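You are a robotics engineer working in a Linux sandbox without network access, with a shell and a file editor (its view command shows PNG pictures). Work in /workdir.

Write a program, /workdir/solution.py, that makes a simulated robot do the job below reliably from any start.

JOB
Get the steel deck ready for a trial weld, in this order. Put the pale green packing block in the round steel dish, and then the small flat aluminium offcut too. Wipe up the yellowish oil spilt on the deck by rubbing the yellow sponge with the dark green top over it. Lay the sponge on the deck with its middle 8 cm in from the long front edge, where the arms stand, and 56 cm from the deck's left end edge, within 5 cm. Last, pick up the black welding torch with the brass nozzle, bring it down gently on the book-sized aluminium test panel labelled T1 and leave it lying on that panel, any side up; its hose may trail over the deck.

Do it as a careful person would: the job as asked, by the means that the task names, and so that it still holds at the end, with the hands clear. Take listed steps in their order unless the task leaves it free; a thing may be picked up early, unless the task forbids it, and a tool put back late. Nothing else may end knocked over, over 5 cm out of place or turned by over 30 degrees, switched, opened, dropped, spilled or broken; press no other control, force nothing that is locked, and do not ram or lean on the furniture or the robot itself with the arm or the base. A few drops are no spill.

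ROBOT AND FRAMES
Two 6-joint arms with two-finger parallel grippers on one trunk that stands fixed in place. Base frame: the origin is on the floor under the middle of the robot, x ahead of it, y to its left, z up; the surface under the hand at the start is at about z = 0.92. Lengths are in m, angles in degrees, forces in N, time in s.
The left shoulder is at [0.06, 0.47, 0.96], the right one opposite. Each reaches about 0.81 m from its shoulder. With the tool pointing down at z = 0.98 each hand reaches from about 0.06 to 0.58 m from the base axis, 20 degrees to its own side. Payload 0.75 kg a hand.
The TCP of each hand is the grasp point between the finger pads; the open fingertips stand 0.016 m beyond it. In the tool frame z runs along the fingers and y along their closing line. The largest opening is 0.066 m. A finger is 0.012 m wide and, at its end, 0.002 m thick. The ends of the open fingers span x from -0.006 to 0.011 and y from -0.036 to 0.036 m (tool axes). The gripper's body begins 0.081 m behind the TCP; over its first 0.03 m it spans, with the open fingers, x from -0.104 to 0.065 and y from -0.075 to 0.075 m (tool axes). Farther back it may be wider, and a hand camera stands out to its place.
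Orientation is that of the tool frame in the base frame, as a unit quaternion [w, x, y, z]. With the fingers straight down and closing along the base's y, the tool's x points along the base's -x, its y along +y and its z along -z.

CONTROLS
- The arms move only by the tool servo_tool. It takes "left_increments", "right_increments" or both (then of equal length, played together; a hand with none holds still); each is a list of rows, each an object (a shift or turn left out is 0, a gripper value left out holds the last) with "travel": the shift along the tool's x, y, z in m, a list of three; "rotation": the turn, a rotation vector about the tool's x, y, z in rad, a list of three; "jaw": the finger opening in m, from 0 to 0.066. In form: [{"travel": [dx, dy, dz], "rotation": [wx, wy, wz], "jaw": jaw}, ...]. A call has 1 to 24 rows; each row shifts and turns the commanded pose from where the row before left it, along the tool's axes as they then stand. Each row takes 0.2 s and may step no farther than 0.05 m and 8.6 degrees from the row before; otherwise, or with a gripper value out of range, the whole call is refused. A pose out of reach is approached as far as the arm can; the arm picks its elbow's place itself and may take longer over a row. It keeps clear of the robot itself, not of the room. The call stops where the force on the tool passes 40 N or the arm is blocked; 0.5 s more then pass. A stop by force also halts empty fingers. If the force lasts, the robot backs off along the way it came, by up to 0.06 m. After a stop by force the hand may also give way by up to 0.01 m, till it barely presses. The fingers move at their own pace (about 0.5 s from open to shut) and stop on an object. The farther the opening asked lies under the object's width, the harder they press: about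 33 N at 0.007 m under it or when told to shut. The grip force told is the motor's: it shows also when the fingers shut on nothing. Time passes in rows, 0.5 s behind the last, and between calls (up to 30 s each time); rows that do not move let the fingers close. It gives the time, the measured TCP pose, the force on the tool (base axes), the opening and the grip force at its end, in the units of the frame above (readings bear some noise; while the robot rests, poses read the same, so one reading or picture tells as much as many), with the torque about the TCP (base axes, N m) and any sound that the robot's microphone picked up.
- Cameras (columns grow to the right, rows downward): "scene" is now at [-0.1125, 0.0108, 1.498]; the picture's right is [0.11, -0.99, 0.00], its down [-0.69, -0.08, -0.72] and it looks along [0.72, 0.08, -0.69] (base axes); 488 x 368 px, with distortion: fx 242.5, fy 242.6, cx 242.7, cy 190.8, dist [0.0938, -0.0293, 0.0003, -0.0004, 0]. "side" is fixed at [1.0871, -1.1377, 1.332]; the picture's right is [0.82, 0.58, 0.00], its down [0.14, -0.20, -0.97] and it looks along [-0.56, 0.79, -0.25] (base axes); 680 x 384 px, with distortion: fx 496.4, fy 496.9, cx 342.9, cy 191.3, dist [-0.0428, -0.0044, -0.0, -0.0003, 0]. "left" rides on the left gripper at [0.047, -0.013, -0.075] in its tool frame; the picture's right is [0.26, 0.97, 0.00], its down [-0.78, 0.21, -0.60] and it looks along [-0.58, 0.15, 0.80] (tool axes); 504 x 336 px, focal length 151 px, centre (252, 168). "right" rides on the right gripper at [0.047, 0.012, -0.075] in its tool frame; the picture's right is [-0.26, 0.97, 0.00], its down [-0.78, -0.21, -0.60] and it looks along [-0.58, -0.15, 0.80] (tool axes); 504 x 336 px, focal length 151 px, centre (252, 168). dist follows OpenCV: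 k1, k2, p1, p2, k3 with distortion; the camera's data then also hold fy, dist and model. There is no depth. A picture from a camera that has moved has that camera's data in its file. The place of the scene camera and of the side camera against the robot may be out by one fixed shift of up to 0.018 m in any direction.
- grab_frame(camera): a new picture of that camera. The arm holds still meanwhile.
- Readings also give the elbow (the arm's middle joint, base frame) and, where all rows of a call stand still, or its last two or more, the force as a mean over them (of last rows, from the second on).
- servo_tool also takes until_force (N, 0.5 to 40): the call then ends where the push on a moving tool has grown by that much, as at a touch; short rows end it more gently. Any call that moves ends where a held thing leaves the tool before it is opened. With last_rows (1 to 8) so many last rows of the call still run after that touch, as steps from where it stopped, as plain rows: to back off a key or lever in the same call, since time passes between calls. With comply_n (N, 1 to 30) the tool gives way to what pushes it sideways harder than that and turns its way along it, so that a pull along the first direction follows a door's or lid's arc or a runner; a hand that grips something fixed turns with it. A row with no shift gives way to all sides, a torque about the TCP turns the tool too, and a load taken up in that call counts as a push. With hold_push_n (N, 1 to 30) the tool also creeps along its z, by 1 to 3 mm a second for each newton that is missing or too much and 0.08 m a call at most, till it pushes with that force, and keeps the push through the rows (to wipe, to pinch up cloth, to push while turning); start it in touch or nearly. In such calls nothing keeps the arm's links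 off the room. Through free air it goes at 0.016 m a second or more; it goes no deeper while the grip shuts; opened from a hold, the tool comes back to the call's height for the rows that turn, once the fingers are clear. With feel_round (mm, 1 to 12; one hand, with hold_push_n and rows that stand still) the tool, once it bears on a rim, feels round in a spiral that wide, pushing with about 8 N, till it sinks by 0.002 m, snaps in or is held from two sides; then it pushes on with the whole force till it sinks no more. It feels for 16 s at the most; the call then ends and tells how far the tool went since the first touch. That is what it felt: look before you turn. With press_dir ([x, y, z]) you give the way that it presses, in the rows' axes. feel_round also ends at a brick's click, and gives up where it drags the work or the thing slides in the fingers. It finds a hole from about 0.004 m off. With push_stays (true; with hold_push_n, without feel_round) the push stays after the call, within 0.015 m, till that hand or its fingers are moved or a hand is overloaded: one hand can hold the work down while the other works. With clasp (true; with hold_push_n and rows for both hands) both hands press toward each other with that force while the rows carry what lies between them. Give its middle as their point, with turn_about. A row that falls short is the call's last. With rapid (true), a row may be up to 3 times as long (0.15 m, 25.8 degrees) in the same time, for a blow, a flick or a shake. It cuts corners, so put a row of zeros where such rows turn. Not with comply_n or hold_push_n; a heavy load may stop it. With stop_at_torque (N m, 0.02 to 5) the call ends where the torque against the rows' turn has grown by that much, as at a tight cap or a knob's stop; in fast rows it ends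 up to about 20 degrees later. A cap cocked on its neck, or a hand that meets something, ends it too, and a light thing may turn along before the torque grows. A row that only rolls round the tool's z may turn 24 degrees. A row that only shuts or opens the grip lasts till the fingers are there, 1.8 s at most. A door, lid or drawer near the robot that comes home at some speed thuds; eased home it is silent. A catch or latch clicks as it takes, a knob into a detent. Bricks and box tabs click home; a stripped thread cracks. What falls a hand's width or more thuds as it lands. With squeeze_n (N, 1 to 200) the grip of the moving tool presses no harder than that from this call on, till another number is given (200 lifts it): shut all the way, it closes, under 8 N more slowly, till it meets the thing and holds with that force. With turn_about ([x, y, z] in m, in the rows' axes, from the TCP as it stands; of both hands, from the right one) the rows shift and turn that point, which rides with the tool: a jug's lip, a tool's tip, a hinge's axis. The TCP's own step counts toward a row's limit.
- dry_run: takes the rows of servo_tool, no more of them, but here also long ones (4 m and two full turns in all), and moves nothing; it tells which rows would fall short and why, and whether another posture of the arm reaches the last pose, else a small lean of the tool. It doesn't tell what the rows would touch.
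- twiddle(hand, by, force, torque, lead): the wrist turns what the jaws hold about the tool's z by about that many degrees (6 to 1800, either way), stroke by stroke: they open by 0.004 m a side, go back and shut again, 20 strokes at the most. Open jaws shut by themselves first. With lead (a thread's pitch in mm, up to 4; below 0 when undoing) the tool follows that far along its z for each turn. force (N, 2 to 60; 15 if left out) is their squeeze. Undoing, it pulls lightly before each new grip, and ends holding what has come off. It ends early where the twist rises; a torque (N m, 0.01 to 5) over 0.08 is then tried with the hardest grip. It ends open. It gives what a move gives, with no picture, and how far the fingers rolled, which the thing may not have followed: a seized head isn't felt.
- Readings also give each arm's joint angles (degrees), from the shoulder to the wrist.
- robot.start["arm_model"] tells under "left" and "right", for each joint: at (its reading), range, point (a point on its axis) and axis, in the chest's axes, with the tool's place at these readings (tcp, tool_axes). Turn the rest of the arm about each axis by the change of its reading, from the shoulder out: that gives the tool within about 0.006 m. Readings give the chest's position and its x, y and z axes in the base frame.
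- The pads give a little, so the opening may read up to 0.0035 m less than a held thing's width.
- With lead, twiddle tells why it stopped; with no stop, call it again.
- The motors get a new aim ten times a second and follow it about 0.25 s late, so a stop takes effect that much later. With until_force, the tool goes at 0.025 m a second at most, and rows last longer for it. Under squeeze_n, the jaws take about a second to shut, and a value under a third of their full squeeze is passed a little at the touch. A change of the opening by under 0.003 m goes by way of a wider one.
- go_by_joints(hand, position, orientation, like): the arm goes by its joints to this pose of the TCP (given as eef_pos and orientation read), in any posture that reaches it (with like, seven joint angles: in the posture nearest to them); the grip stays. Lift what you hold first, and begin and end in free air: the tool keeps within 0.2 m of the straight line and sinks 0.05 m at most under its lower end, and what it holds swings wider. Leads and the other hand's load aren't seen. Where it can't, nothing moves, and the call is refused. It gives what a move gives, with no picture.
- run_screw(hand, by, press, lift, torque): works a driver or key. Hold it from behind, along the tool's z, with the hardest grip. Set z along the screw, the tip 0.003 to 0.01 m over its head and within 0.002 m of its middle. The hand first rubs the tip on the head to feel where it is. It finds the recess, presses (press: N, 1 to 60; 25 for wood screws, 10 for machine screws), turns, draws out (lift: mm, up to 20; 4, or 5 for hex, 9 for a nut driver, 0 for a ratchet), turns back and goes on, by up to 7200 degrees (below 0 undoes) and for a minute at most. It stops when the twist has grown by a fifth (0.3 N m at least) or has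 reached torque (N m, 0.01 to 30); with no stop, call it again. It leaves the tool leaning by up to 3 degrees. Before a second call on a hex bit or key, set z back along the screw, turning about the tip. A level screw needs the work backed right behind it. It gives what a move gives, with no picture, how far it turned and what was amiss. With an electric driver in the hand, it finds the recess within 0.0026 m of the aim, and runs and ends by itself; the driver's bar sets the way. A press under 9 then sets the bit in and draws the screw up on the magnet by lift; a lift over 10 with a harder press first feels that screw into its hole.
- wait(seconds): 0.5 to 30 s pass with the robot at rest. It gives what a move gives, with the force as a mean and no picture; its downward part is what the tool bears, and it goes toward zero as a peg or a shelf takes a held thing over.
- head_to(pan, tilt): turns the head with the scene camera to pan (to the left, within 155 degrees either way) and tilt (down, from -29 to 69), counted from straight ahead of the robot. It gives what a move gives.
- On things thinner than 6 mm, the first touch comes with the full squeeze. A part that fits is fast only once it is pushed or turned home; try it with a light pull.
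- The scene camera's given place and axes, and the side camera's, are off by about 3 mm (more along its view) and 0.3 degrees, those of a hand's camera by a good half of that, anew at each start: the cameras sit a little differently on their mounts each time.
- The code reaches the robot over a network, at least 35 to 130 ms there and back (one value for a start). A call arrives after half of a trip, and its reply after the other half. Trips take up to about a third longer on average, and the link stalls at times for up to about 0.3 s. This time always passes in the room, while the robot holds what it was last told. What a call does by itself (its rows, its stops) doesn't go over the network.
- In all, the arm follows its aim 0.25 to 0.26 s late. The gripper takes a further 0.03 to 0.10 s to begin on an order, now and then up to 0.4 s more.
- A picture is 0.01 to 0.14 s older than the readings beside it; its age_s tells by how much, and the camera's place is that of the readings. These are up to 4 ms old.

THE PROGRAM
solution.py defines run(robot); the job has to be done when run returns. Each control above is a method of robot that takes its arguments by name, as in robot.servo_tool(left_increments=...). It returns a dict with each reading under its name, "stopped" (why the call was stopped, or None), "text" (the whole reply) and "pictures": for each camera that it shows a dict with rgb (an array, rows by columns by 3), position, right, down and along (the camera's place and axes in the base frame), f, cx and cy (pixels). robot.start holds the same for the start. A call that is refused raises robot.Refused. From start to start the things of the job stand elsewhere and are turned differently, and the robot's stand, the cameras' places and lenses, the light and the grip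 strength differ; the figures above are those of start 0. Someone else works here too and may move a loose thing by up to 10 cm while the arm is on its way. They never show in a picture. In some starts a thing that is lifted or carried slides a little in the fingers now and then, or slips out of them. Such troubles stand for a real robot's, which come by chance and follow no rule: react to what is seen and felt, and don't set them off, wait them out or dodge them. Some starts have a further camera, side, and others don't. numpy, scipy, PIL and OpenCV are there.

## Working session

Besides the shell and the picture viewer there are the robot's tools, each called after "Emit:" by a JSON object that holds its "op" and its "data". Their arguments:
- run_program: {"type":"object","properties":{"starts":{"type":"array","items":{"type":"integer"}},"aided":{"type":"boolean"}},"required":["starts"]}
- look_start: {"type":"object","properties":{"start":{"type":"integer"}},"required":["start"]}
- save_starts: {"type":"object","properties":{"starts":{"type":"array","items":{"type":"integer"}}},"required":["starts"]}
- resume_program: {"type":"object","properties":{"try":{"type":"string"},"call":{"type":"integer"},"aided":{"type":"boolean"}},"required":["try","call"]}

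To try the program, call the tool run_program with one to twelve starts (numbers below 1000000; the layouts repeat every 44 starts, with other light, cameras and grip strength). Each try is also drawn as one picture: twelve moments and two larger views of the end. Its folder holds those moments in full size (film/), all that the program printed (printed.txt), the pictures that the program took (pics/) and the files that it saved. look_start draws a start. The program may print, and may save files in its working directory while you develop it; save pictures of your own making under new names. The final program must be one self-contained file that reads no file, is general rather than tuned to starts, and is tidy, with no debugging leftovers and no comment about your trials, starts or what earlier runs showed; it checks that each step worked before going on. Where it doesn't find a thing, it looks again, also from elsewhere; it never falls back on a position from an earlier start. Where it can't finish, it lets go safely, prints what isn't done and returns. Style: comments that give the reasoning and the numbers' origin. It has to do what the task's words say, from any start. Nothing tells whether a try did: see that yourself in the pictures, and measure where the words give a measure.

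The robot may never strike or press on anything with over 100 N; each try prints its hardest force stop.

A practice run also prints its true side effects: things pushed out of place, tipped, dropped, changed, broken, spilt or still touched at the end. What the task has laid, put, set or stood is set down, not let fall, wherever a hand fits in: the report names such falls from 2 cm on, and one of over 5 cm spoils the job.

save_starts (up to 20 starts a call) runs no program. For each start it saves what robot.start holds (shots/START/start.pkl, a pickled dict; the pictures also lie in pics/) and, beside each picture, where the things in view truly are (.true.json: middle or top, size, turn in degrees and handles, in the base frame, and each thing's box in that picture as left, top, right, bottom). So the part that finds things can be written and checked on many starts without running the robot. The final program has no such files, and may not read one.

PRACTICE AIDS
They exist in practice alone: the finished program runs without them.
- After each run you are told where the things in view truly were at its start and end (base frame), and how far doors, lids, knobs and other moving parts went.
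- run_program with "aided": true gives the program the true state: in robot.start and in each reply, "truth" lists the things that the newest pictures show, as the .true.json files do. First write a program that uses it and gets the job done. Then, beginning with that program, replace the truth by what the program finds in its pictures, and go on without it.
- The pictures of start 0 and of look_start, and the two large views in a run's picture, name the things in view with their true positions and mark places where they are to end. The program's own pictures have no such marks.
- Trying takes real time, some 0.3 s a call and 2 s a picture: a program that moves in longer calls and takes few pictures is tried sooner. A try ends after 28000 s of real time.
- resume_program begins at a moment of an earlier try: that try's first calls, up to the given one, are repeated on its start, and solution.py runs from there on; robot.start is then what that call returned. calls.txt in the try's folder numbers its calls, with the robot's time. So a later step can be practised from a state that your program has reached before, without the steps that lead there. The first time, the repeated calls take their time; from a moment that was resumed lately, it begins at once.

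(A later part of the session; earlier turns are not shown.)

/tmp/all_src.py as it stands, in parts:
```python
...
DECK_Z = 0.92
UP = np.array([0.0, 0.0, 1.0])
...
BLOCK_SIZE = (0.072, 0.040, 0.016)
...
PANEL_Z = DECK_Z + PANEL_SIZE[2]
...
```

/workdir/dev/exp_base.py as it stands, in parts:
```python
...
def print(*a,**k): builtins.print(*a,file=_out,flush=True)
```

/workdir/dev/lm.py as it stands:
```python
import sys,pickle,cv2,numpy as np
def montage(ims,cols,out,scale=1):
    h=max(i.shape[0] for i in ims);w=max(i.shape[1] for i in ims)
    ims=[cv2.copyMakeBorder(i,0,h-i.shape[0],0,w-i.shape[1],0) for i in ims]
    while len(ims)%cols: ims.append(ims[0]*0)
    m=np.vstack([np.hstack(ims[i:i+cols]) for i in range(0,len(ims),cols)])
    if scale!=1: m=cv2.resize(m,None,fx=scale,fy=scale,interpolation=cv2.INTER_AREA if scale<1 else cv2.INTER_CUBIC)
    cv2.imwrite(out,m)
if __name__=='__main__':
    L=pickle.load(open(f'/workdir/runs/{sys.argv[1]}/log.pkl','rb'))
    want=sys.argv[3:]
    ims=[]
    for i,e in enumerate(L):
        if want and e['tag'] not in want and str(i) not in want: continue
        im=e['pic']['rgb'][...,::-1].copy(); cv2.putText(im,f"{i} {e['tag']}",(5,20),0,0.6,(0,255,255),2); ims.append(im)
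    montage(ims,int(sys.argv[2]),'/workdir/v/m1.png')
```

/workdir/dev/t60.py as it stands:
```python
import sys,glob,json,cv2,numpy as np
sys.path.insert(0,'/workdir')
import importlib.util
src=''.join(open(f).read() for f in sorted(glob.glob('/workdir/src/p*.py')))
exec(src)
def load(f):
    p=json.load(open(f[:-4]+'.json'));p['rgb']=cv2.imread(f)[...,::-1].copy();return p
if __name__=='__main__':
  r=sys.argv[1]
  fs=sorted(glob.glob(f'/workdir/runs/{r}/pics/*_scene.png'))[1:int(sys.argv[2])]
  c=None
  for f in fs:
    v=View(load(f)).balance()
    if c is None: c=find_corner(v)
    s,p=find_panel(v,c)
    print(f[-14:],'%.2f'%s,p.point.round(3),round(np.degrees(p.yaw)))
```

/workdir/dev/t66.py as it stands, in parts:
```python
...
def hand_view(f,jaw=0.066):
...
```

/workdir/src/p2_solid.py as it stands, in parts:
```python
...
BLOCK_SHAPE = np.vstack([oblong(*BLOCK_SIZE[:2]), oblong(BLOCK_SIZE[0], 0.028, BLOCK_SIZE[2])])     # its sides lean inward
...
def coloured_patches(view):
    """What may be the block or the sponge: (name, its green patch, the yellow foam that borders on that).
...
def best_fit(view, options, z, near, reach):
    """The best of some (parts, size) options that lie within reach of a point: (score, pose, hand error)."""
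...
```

View /workdir/v/m2.png

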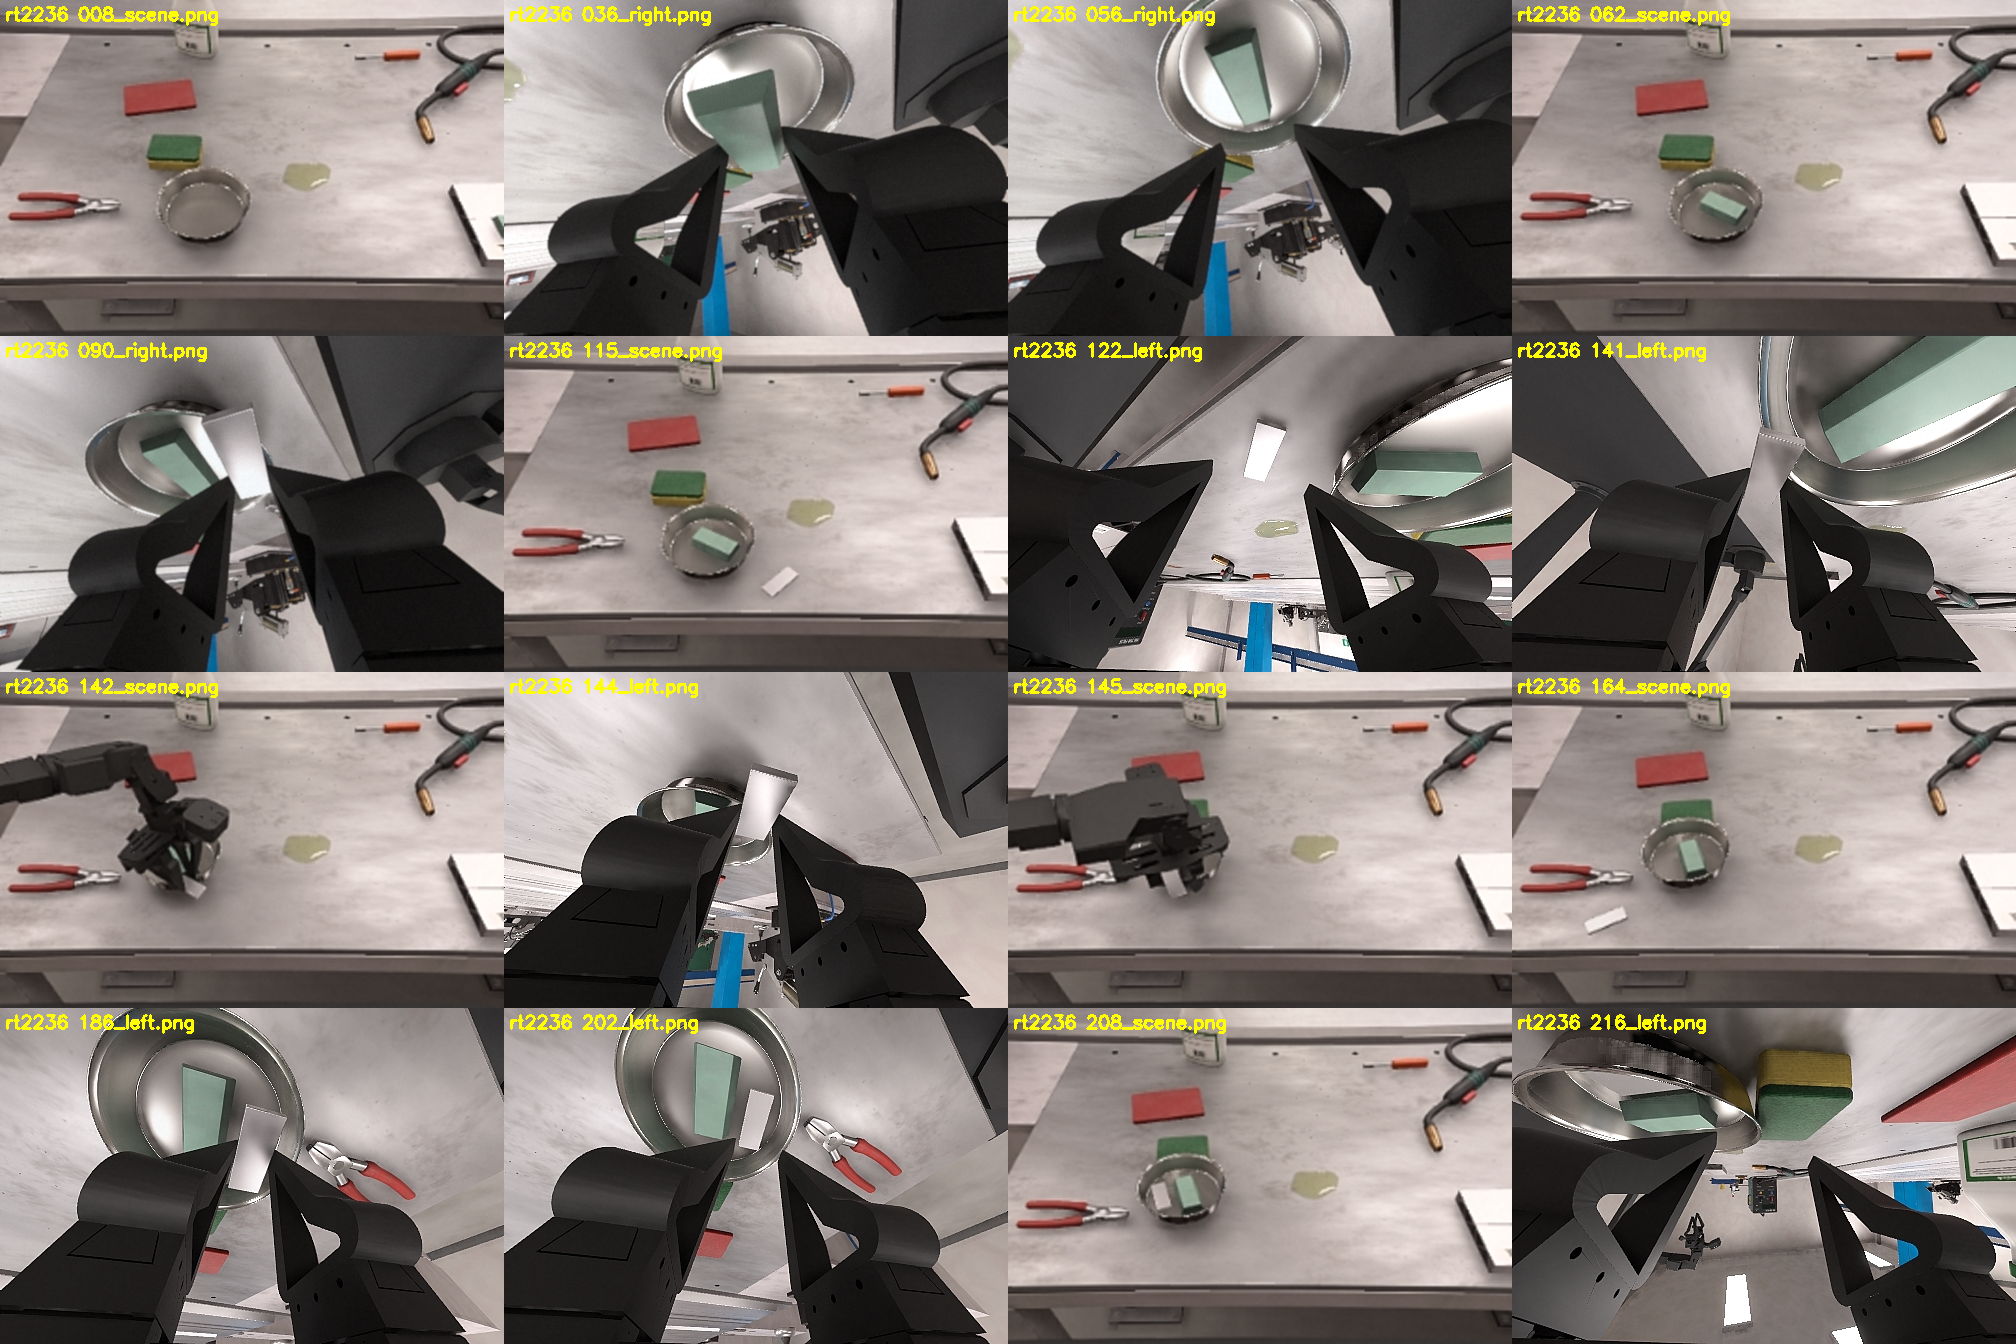

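View /workdir/v/m1.png

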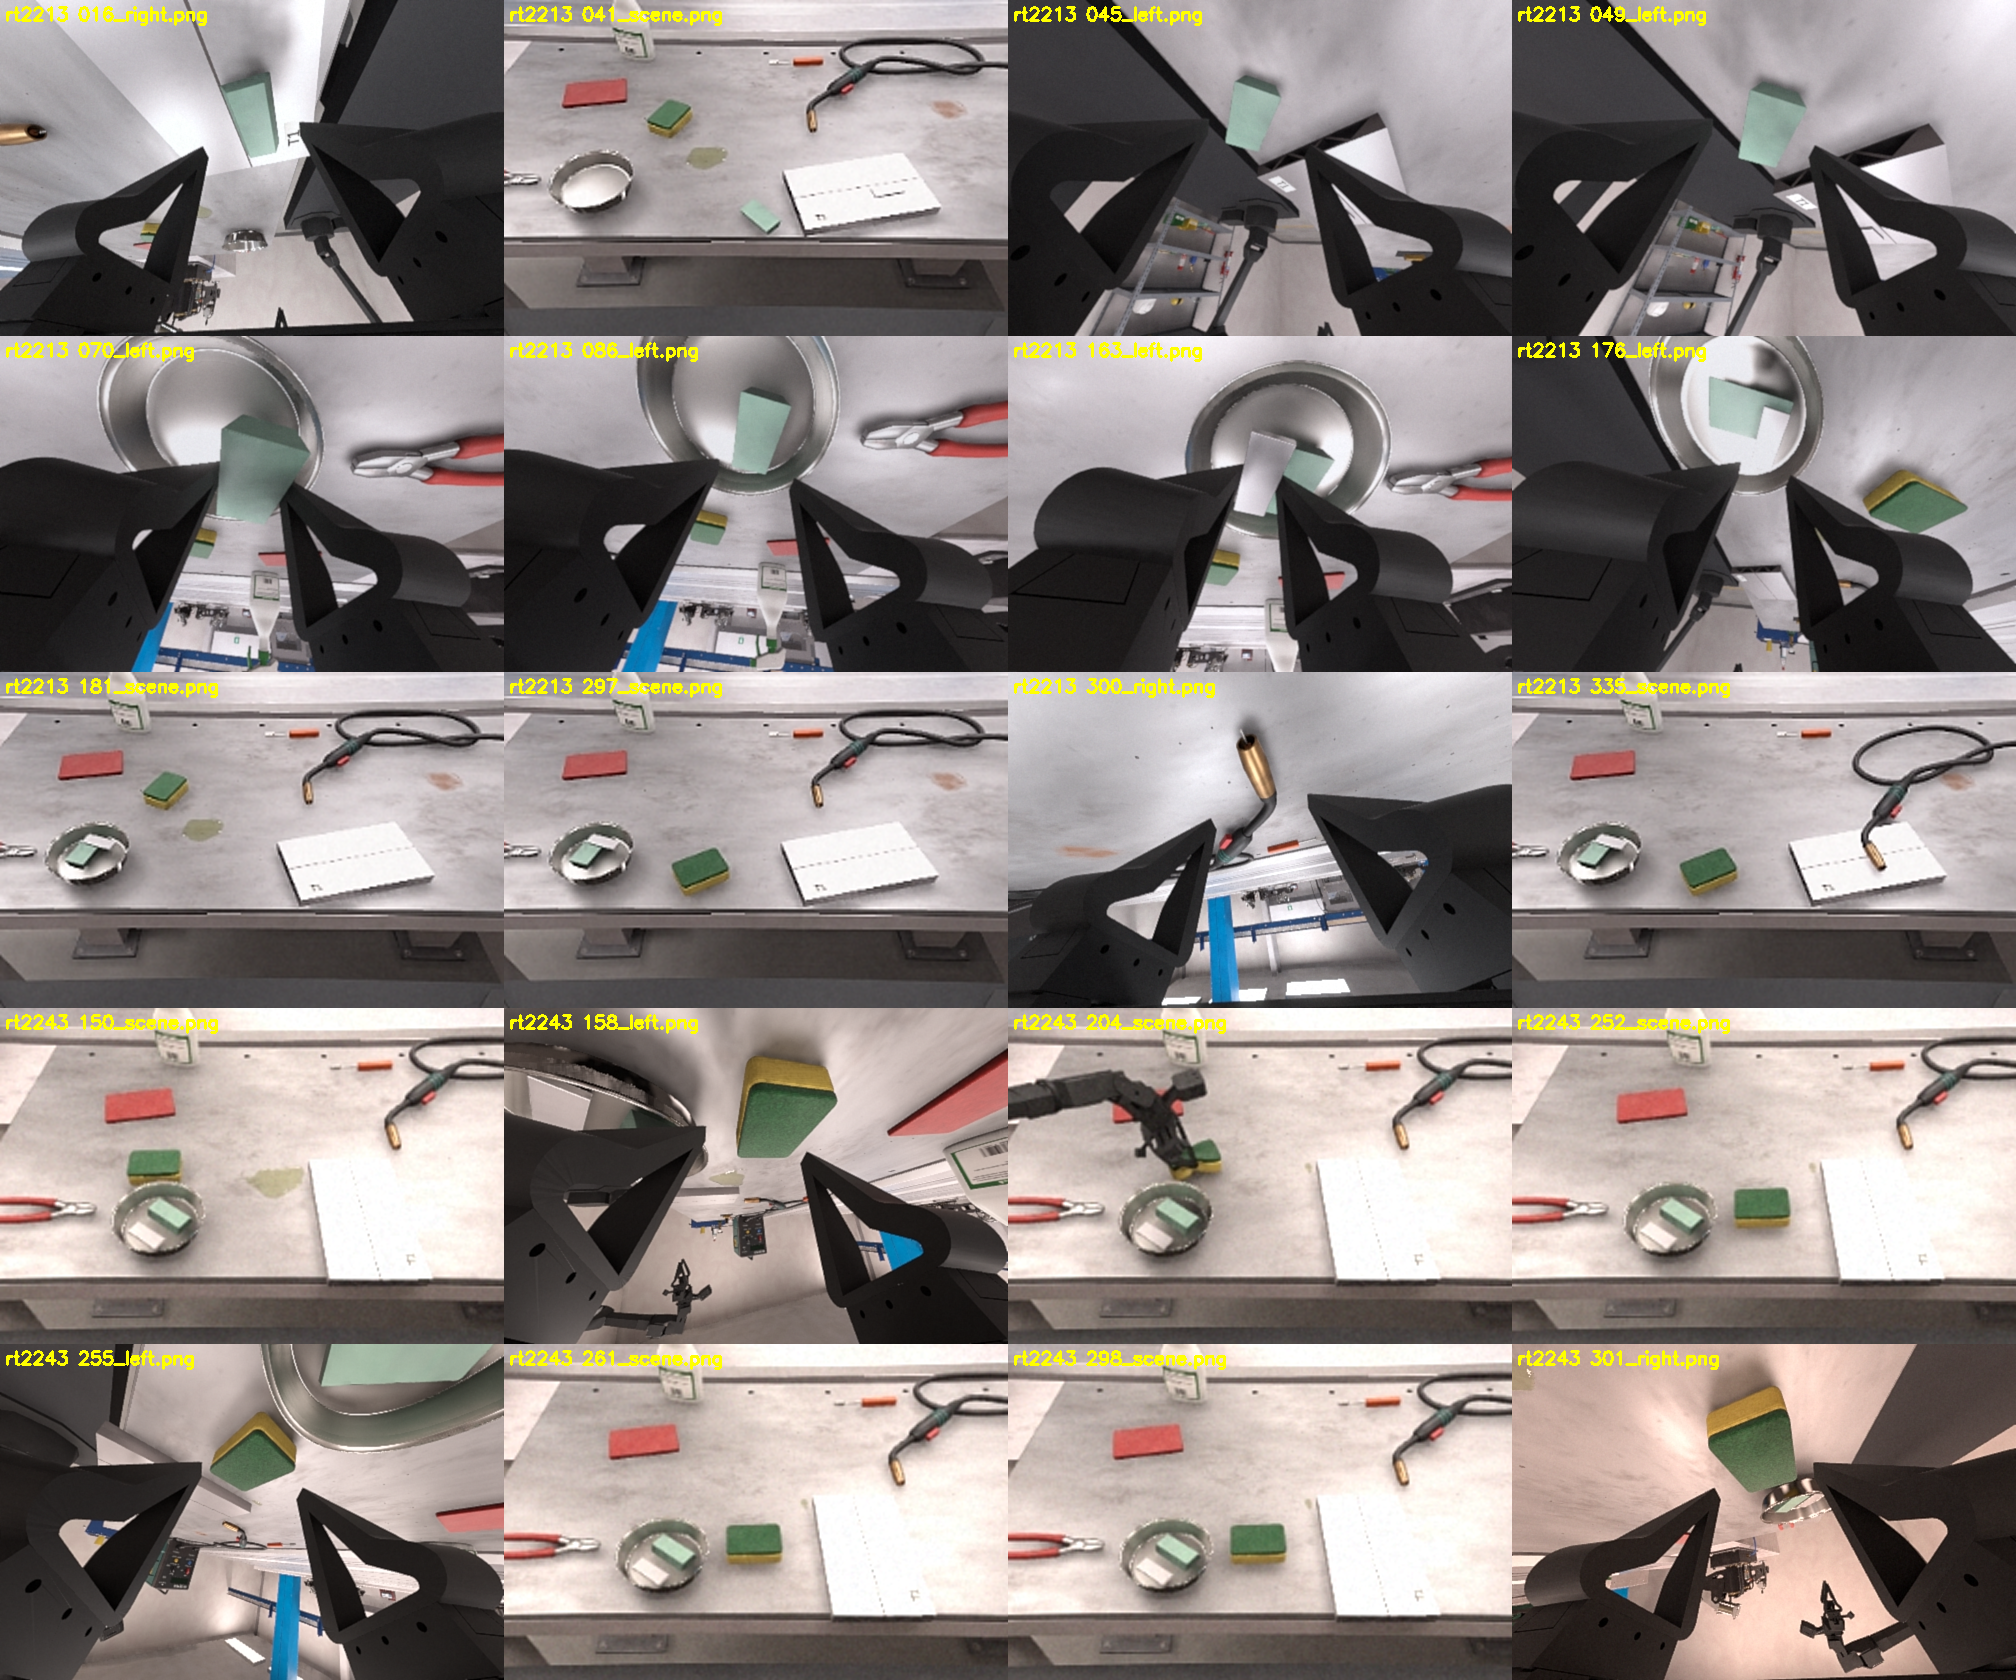

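```bash
cd /workdir/dev && cat > oilend.py <<'E'
import sys,glob,cv2,numpy as np
from lm import montage
ims=[]
for r in sorted(glob.glob(f'/workdir/runs/{sys.argv[1]}_*')):
    f=sorted(glob.glob(r+'/pics/*_scene.png'))[-1]
    im=cv2.resize(cv2.imread(f)[120:250,140:380],(672,364),interpolation=cv2.INTER_CUBIC)
    cv2.putText(im,r[-4:],(5,20),0,0.6,(0,255,255),2);ims.append(im)
montage(ims,3,'/workdir/v/m1.png')
E
python3 oilend.py 038; python3 - <<'E'
import pickle,glob
s=pickle.load(open(sorted(glob.glob('/workdir/shots/*/start.pkl'))[0],'rb'))
print(s['arm_model']['right'])
E
```

```text
{'at': [59.65, 8.25, 0.0, 68.88, -0.03, 103.53, 59.51], 'range': [[-175.0, 175.0], [-104.0, 70.0], [0.0, 0.0], [2.0, 178.0], [-175.0, 175.0], [-105.0, 126.0], [-175.0, 175.0]], 'point': [[0.06, -0.47, -0.0481], [0.06, -0.47, 0.0], [0.06, -0.47, 0.0], [0.1115, -0.382, 0.2883], [0.2101, -0.2137, 0.3329], [0.2593, -0.1296, 0.3552], [0.2588, -0.1307, 0.2504]], 'axis': [[0.0, 0.0, 1.0], [-0.8629, 0.5053, 0.0], [0.0, 0.0, 0.0], [-0.8629, 0.5053, 0.0], [0.4926, 0.8413, 0.2228], [-0.8629, 0.5054, -0.0006], [-0.0053, -0.0103, -0.9999]], 'slides': [False, False, False, False, False, False, False], 'tcp': [0.2583, -0.1317, 0.1554], 'tool_axes': [[-1.0, -0.0015, 0.0045], [-0.0016, 0.9999, -0.0103], [-0.0045, -0.0103, -0.9999]]}
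```

View /workdir/v/m1.png

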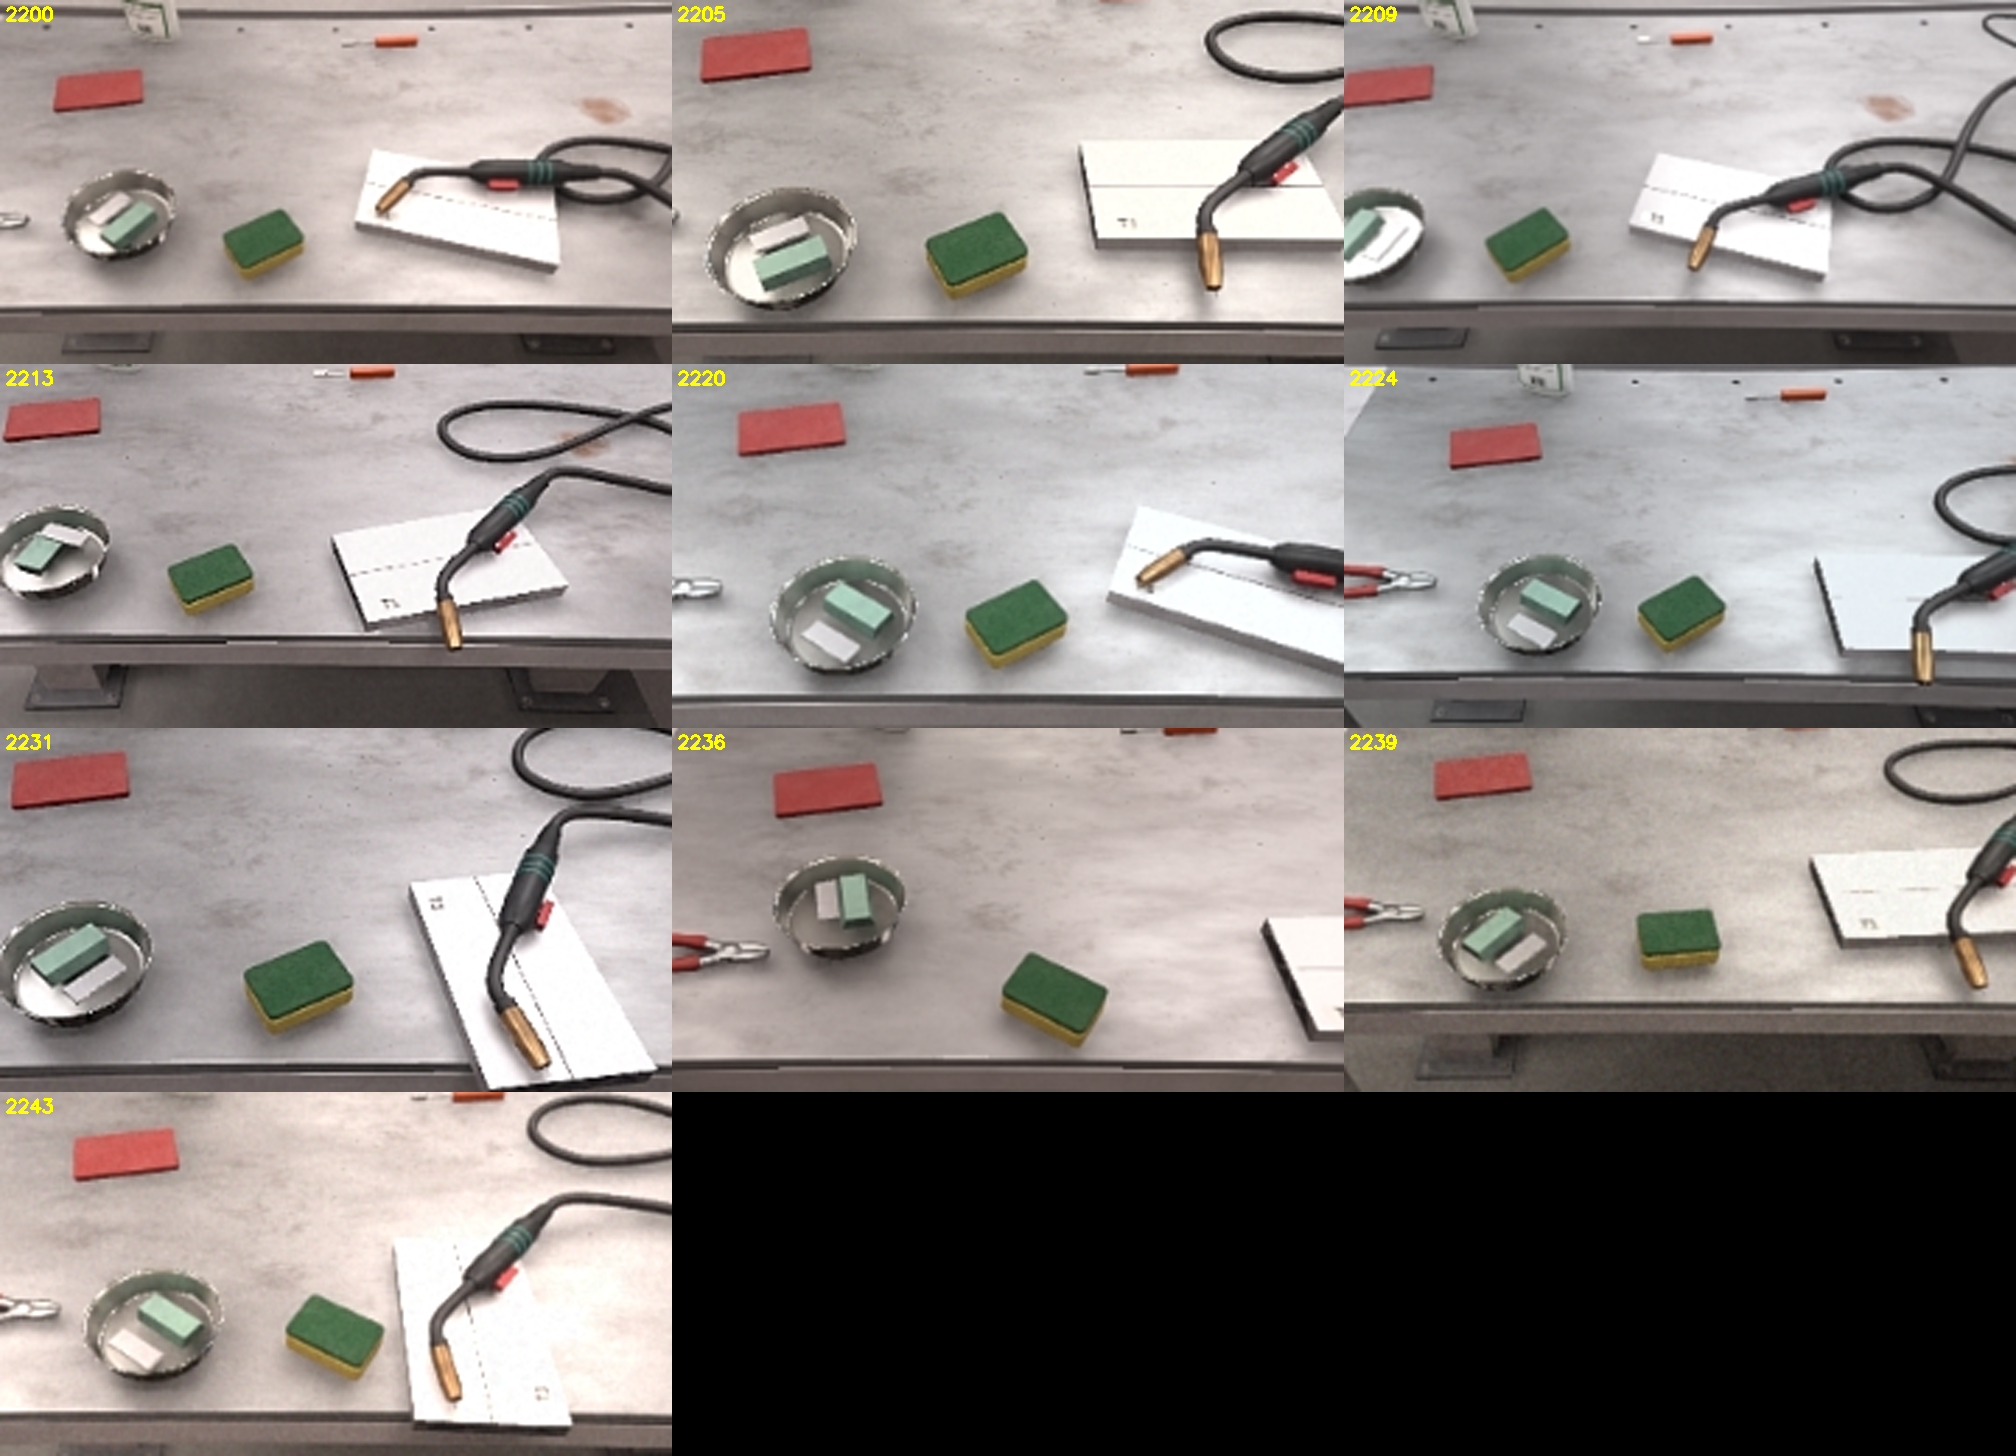

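```bash
cd /workdir/dev && cat > t68.py <<'E'
from t66 import *
import os
from multiprocessing import Pool
INV=BLOCK_SHAPE*(1,1,-1)+BLOCK_SIZE[2]*UP
def one(a):
    f,z=a
    v=hand_view(f)
    ps=[p for n,p,_ in coloured_patches(v) if n=='block']
    s=[best_fit(v,[([(p,sh)],BLOCK_SIZE) for p in ps],z,v.tcp,0.15) for sh in (BLOCK_SHAPE,INV)]
    return f.split('/')[3][-4:]+' '+f.split('/')[-1][:5],z,s[0][0],s[1][0]
jobs=[]
for r in sorted(glob.glob('/workdir/runs/029_*')+glob.glob('/workdir/runs/033_*')+glob.glob('/workdir/runs/038_*')):
    fs=[f for f in sorted(glob.glob(r+'/pics/*.png')) if '/000_' not in f and 'scene' not in f]
    jobs+=[(f,PANEL_Z) for f in fs[:2]]+[(f,DECK_Z) for f in fs[2:4]]
jobs+=[(glob.glob(f'/workdir/runs/033_start2053/pics/{k}_*.png')[0],DECK_Z) for k in (153,157)]
with Pool(2) as p: R=p.map(one,jobs)
for z in (PANEL_Z,DECK_Z):
    print(z)
    print(' | '.join(f'{t} {a:.2f} {b:.2f}' for t,zz,a,b in sorted(R,key=lambda r:r[2]-r[3]) if zz==z and max(a,b)>0.6))
E
time python3 t68.py
```

```text
0.9420000000000001
t170 016_r 0.94 0.93 | 2026 014_r 0.92 0.90 | 2042 016_r 0.97 0.94 | t167 016_r 0.95 0.91 | t172 013_r 0.94 0.68 | 1001 013_r 0.94 0.66 | 2239 013_r 0.97 0.69 | 2220 013_r 0.92 0.63 | t169 013_r 0.97 0.67 | 1007 013_r 0.95 0.64 | 2243 013_r 0.97 0.64 | t172 016_r 0.94 0.62 | 2038 016_r 0.97 0.65 | 2042 013_r 0.95 0.62 | 2065 013_r 0.96 0.63 | 2026 012_r 0.91 0.56 | 2205 013_r 0.94 0.60 | 1005 013_r 0.96 0.60 | 2038 013_r 0.97 0.61 | 2231 013_r 0.96 0.60 | 2224 013_r 0.97 0.60 | 2200 013_r 0.95 0.58 | 2058 013_r 0.96 0.59 | 1004 012_r 0.93 0.55 | 1001 015_r 0.94 0.55 | 2224 016_r 0.96 0.58 | 2220 015_r 0.92 0.53 | 2243 016_r 0.97 0.57 | 2209 013_r 0.96 0.56 | 2049 015_r 0.95 0.54 | 2058 015_r 0.96 0.54 | 2045 013_r 0.96 0.54 | 1006 016_r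 0.95 0.52 | 2231 015_r 0.97 0.54 | 1003 016_r 0.96 0.53 | t173 013_r 0.96 0.52 | 1003 013_r 0.95 0.51 | 1004 015_r 0.95 0.50 | 2049 013_r 0.95 0.50 | 1002 013_r 0.96 0.51 | t170 013_r 0.96 0.51 | 2035 013_r 0.89 0.44 | 2045 015_r 0.97 0.51 | 2236 012_r 0.93 0.47 | 2209 017_r 0.97 0.51 | 2236 015_r 0.93 0.46 | 1005 015_r 0.97 0.50 | t167 013_r 0.92 0.45 | 2213 016_r 0.95 0.47 | 1006 013_r 0.96 0.48 | 2239 017_r 0.96 0.47 | t173 015_r 0.97 0.47 | 2065 016_r 0.97 0.46 | 2200 017_r 0.96 0.46 | 1002 015_r 0.96 0.46 | 2031 015_r 0.96 0.44 | 1007 015_r 0.97 0.45 | 2035 015_r 0.91 0.39 | 2053 013_r 0.95 0.42 | 2205 017_r 0.95 0.42 | 2031 013_r 0.95 0.41 | 2213 013_r 0.94 0.41 | 2053 016_r 0.97 0.42 | t169 015_r 0.96 0.39
0.92
2031 043_r 0.40 0.84 | 2031 058_r 0.42 0.85 | 2213 049_l 0.71 0.94 | 2213 045_l 0.76 0.93 | t172 046_r 0.56 0.68 | 2053 153_l 0.83 0.95 | 2053 157_l 0.84 0.94 | 2224 036_r 0.69 0.71 | t173 056_l 0.98 0.98 | 2049 048_r 0.80 0.77 | 2049 046_r 0.83 0.79 | 2224 053_r 0.79 0.73 | 2026 032_r 0.87 0.80 | 2042 033_r 0.74 0.60 | 2243 055_r 0.84 0.69 | 2042 031_r 0.78 0.63 | 2239 047_r 0.80 0.63 | t170 031_r 0.81 0.63 | t170 033_r 0.78 0.59 | 2026 029_r 0.94 0.74 | 2038 053_r 0.72 0.53 | 2053 054_r 0.66 0.46 | 2239 051_r 0.77 0.54 | 1002 055_l 0.95 0.71 | 1004 051_r 0.92 0.67 | t167 031_r 0.87 0.60 | 1006 058_l 0.94 0.67 | 2209 053_l 0.97 0.70 | t167 034_r 0.85 0.55 | 1006 020_r 0.77 0.44 | 2236 056_r 0.90 0.58 | 1007 055_l 0.93 0.55 | 2058 052_l 0.89 0.50 | 2035 051_l 0.94 0.51 | 2065 054_l 0.95 0.51 | 2209 056_l 0.97 0.52 | t173 053_l 0.96 0.50 | 2045 054_l 0.92 0.44 | t169 053_l 0.94 0.42 | 2231 053_l 0.91 0.40 | 1003 055_l 0.95 0.42 | 2200 059_l 0.97 0.43 | 2205 053_l 0.94 0.41 | 1005 051_l 0.93 0.38 | 2200 057_l 0.95 0.41 | 1002 057_l 0.94 0.40 | 1005 054_l 0.94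 0.38 | 2058 055_l 0.89 0.32 | 2231 056_l 0.94 0.37 | 1007 061_l 0.93 0.35 | 2065 057_l 0.97 0.37 | 1003 058_l 0.96 0.36 | 2205 055_l 0.96 0.36 | 1001 064_l 0.94 0.33 | t169 056_l 0.94 0.33 | 2045 057_l 0.93 0.30 | 1001 061_l 0.92 0.28 | 2035 054_l 0.95 0.32
real	0m9.887s
user	0m17.934s
sys	0m0.475s
```

```bash
cd /workdir; ls; wc -l src/*; cat dev/build.sh
```

```text
__pycache__
dev
mont.py
out.txt
pics
runs
shots
solution.py
src
src_bak1
src_bak2
src_bak3
src_bak4
src_bak5
src_bak6
src_bak7
src_bak8
start0
tab.py
v
  116 src/p0_head.py
  138 src/p1_view.py
  161 src/p2_solid.py
  124 src/p3_edges.py
   47 src/p4_deck.py
   72 src/p5_torch.py
  274 src/p6_arm.py
  163 src/p7_plan.py
  370 src/p8_cell.py
  357 src/p9_job.py
 1822 total
#!/bin/bash
cd /workdir
if [ "$1" = final ]; then cat src/p*.py > solution.py
elif [ -n "$1" ]; then cat src/p*.py dev/$1 dev/spy.py > solution.py
else cat src/p*.py dev/spy.py > solution.py; fi
python3 -m py_compile solution.py; wc -l solution.py; date
```

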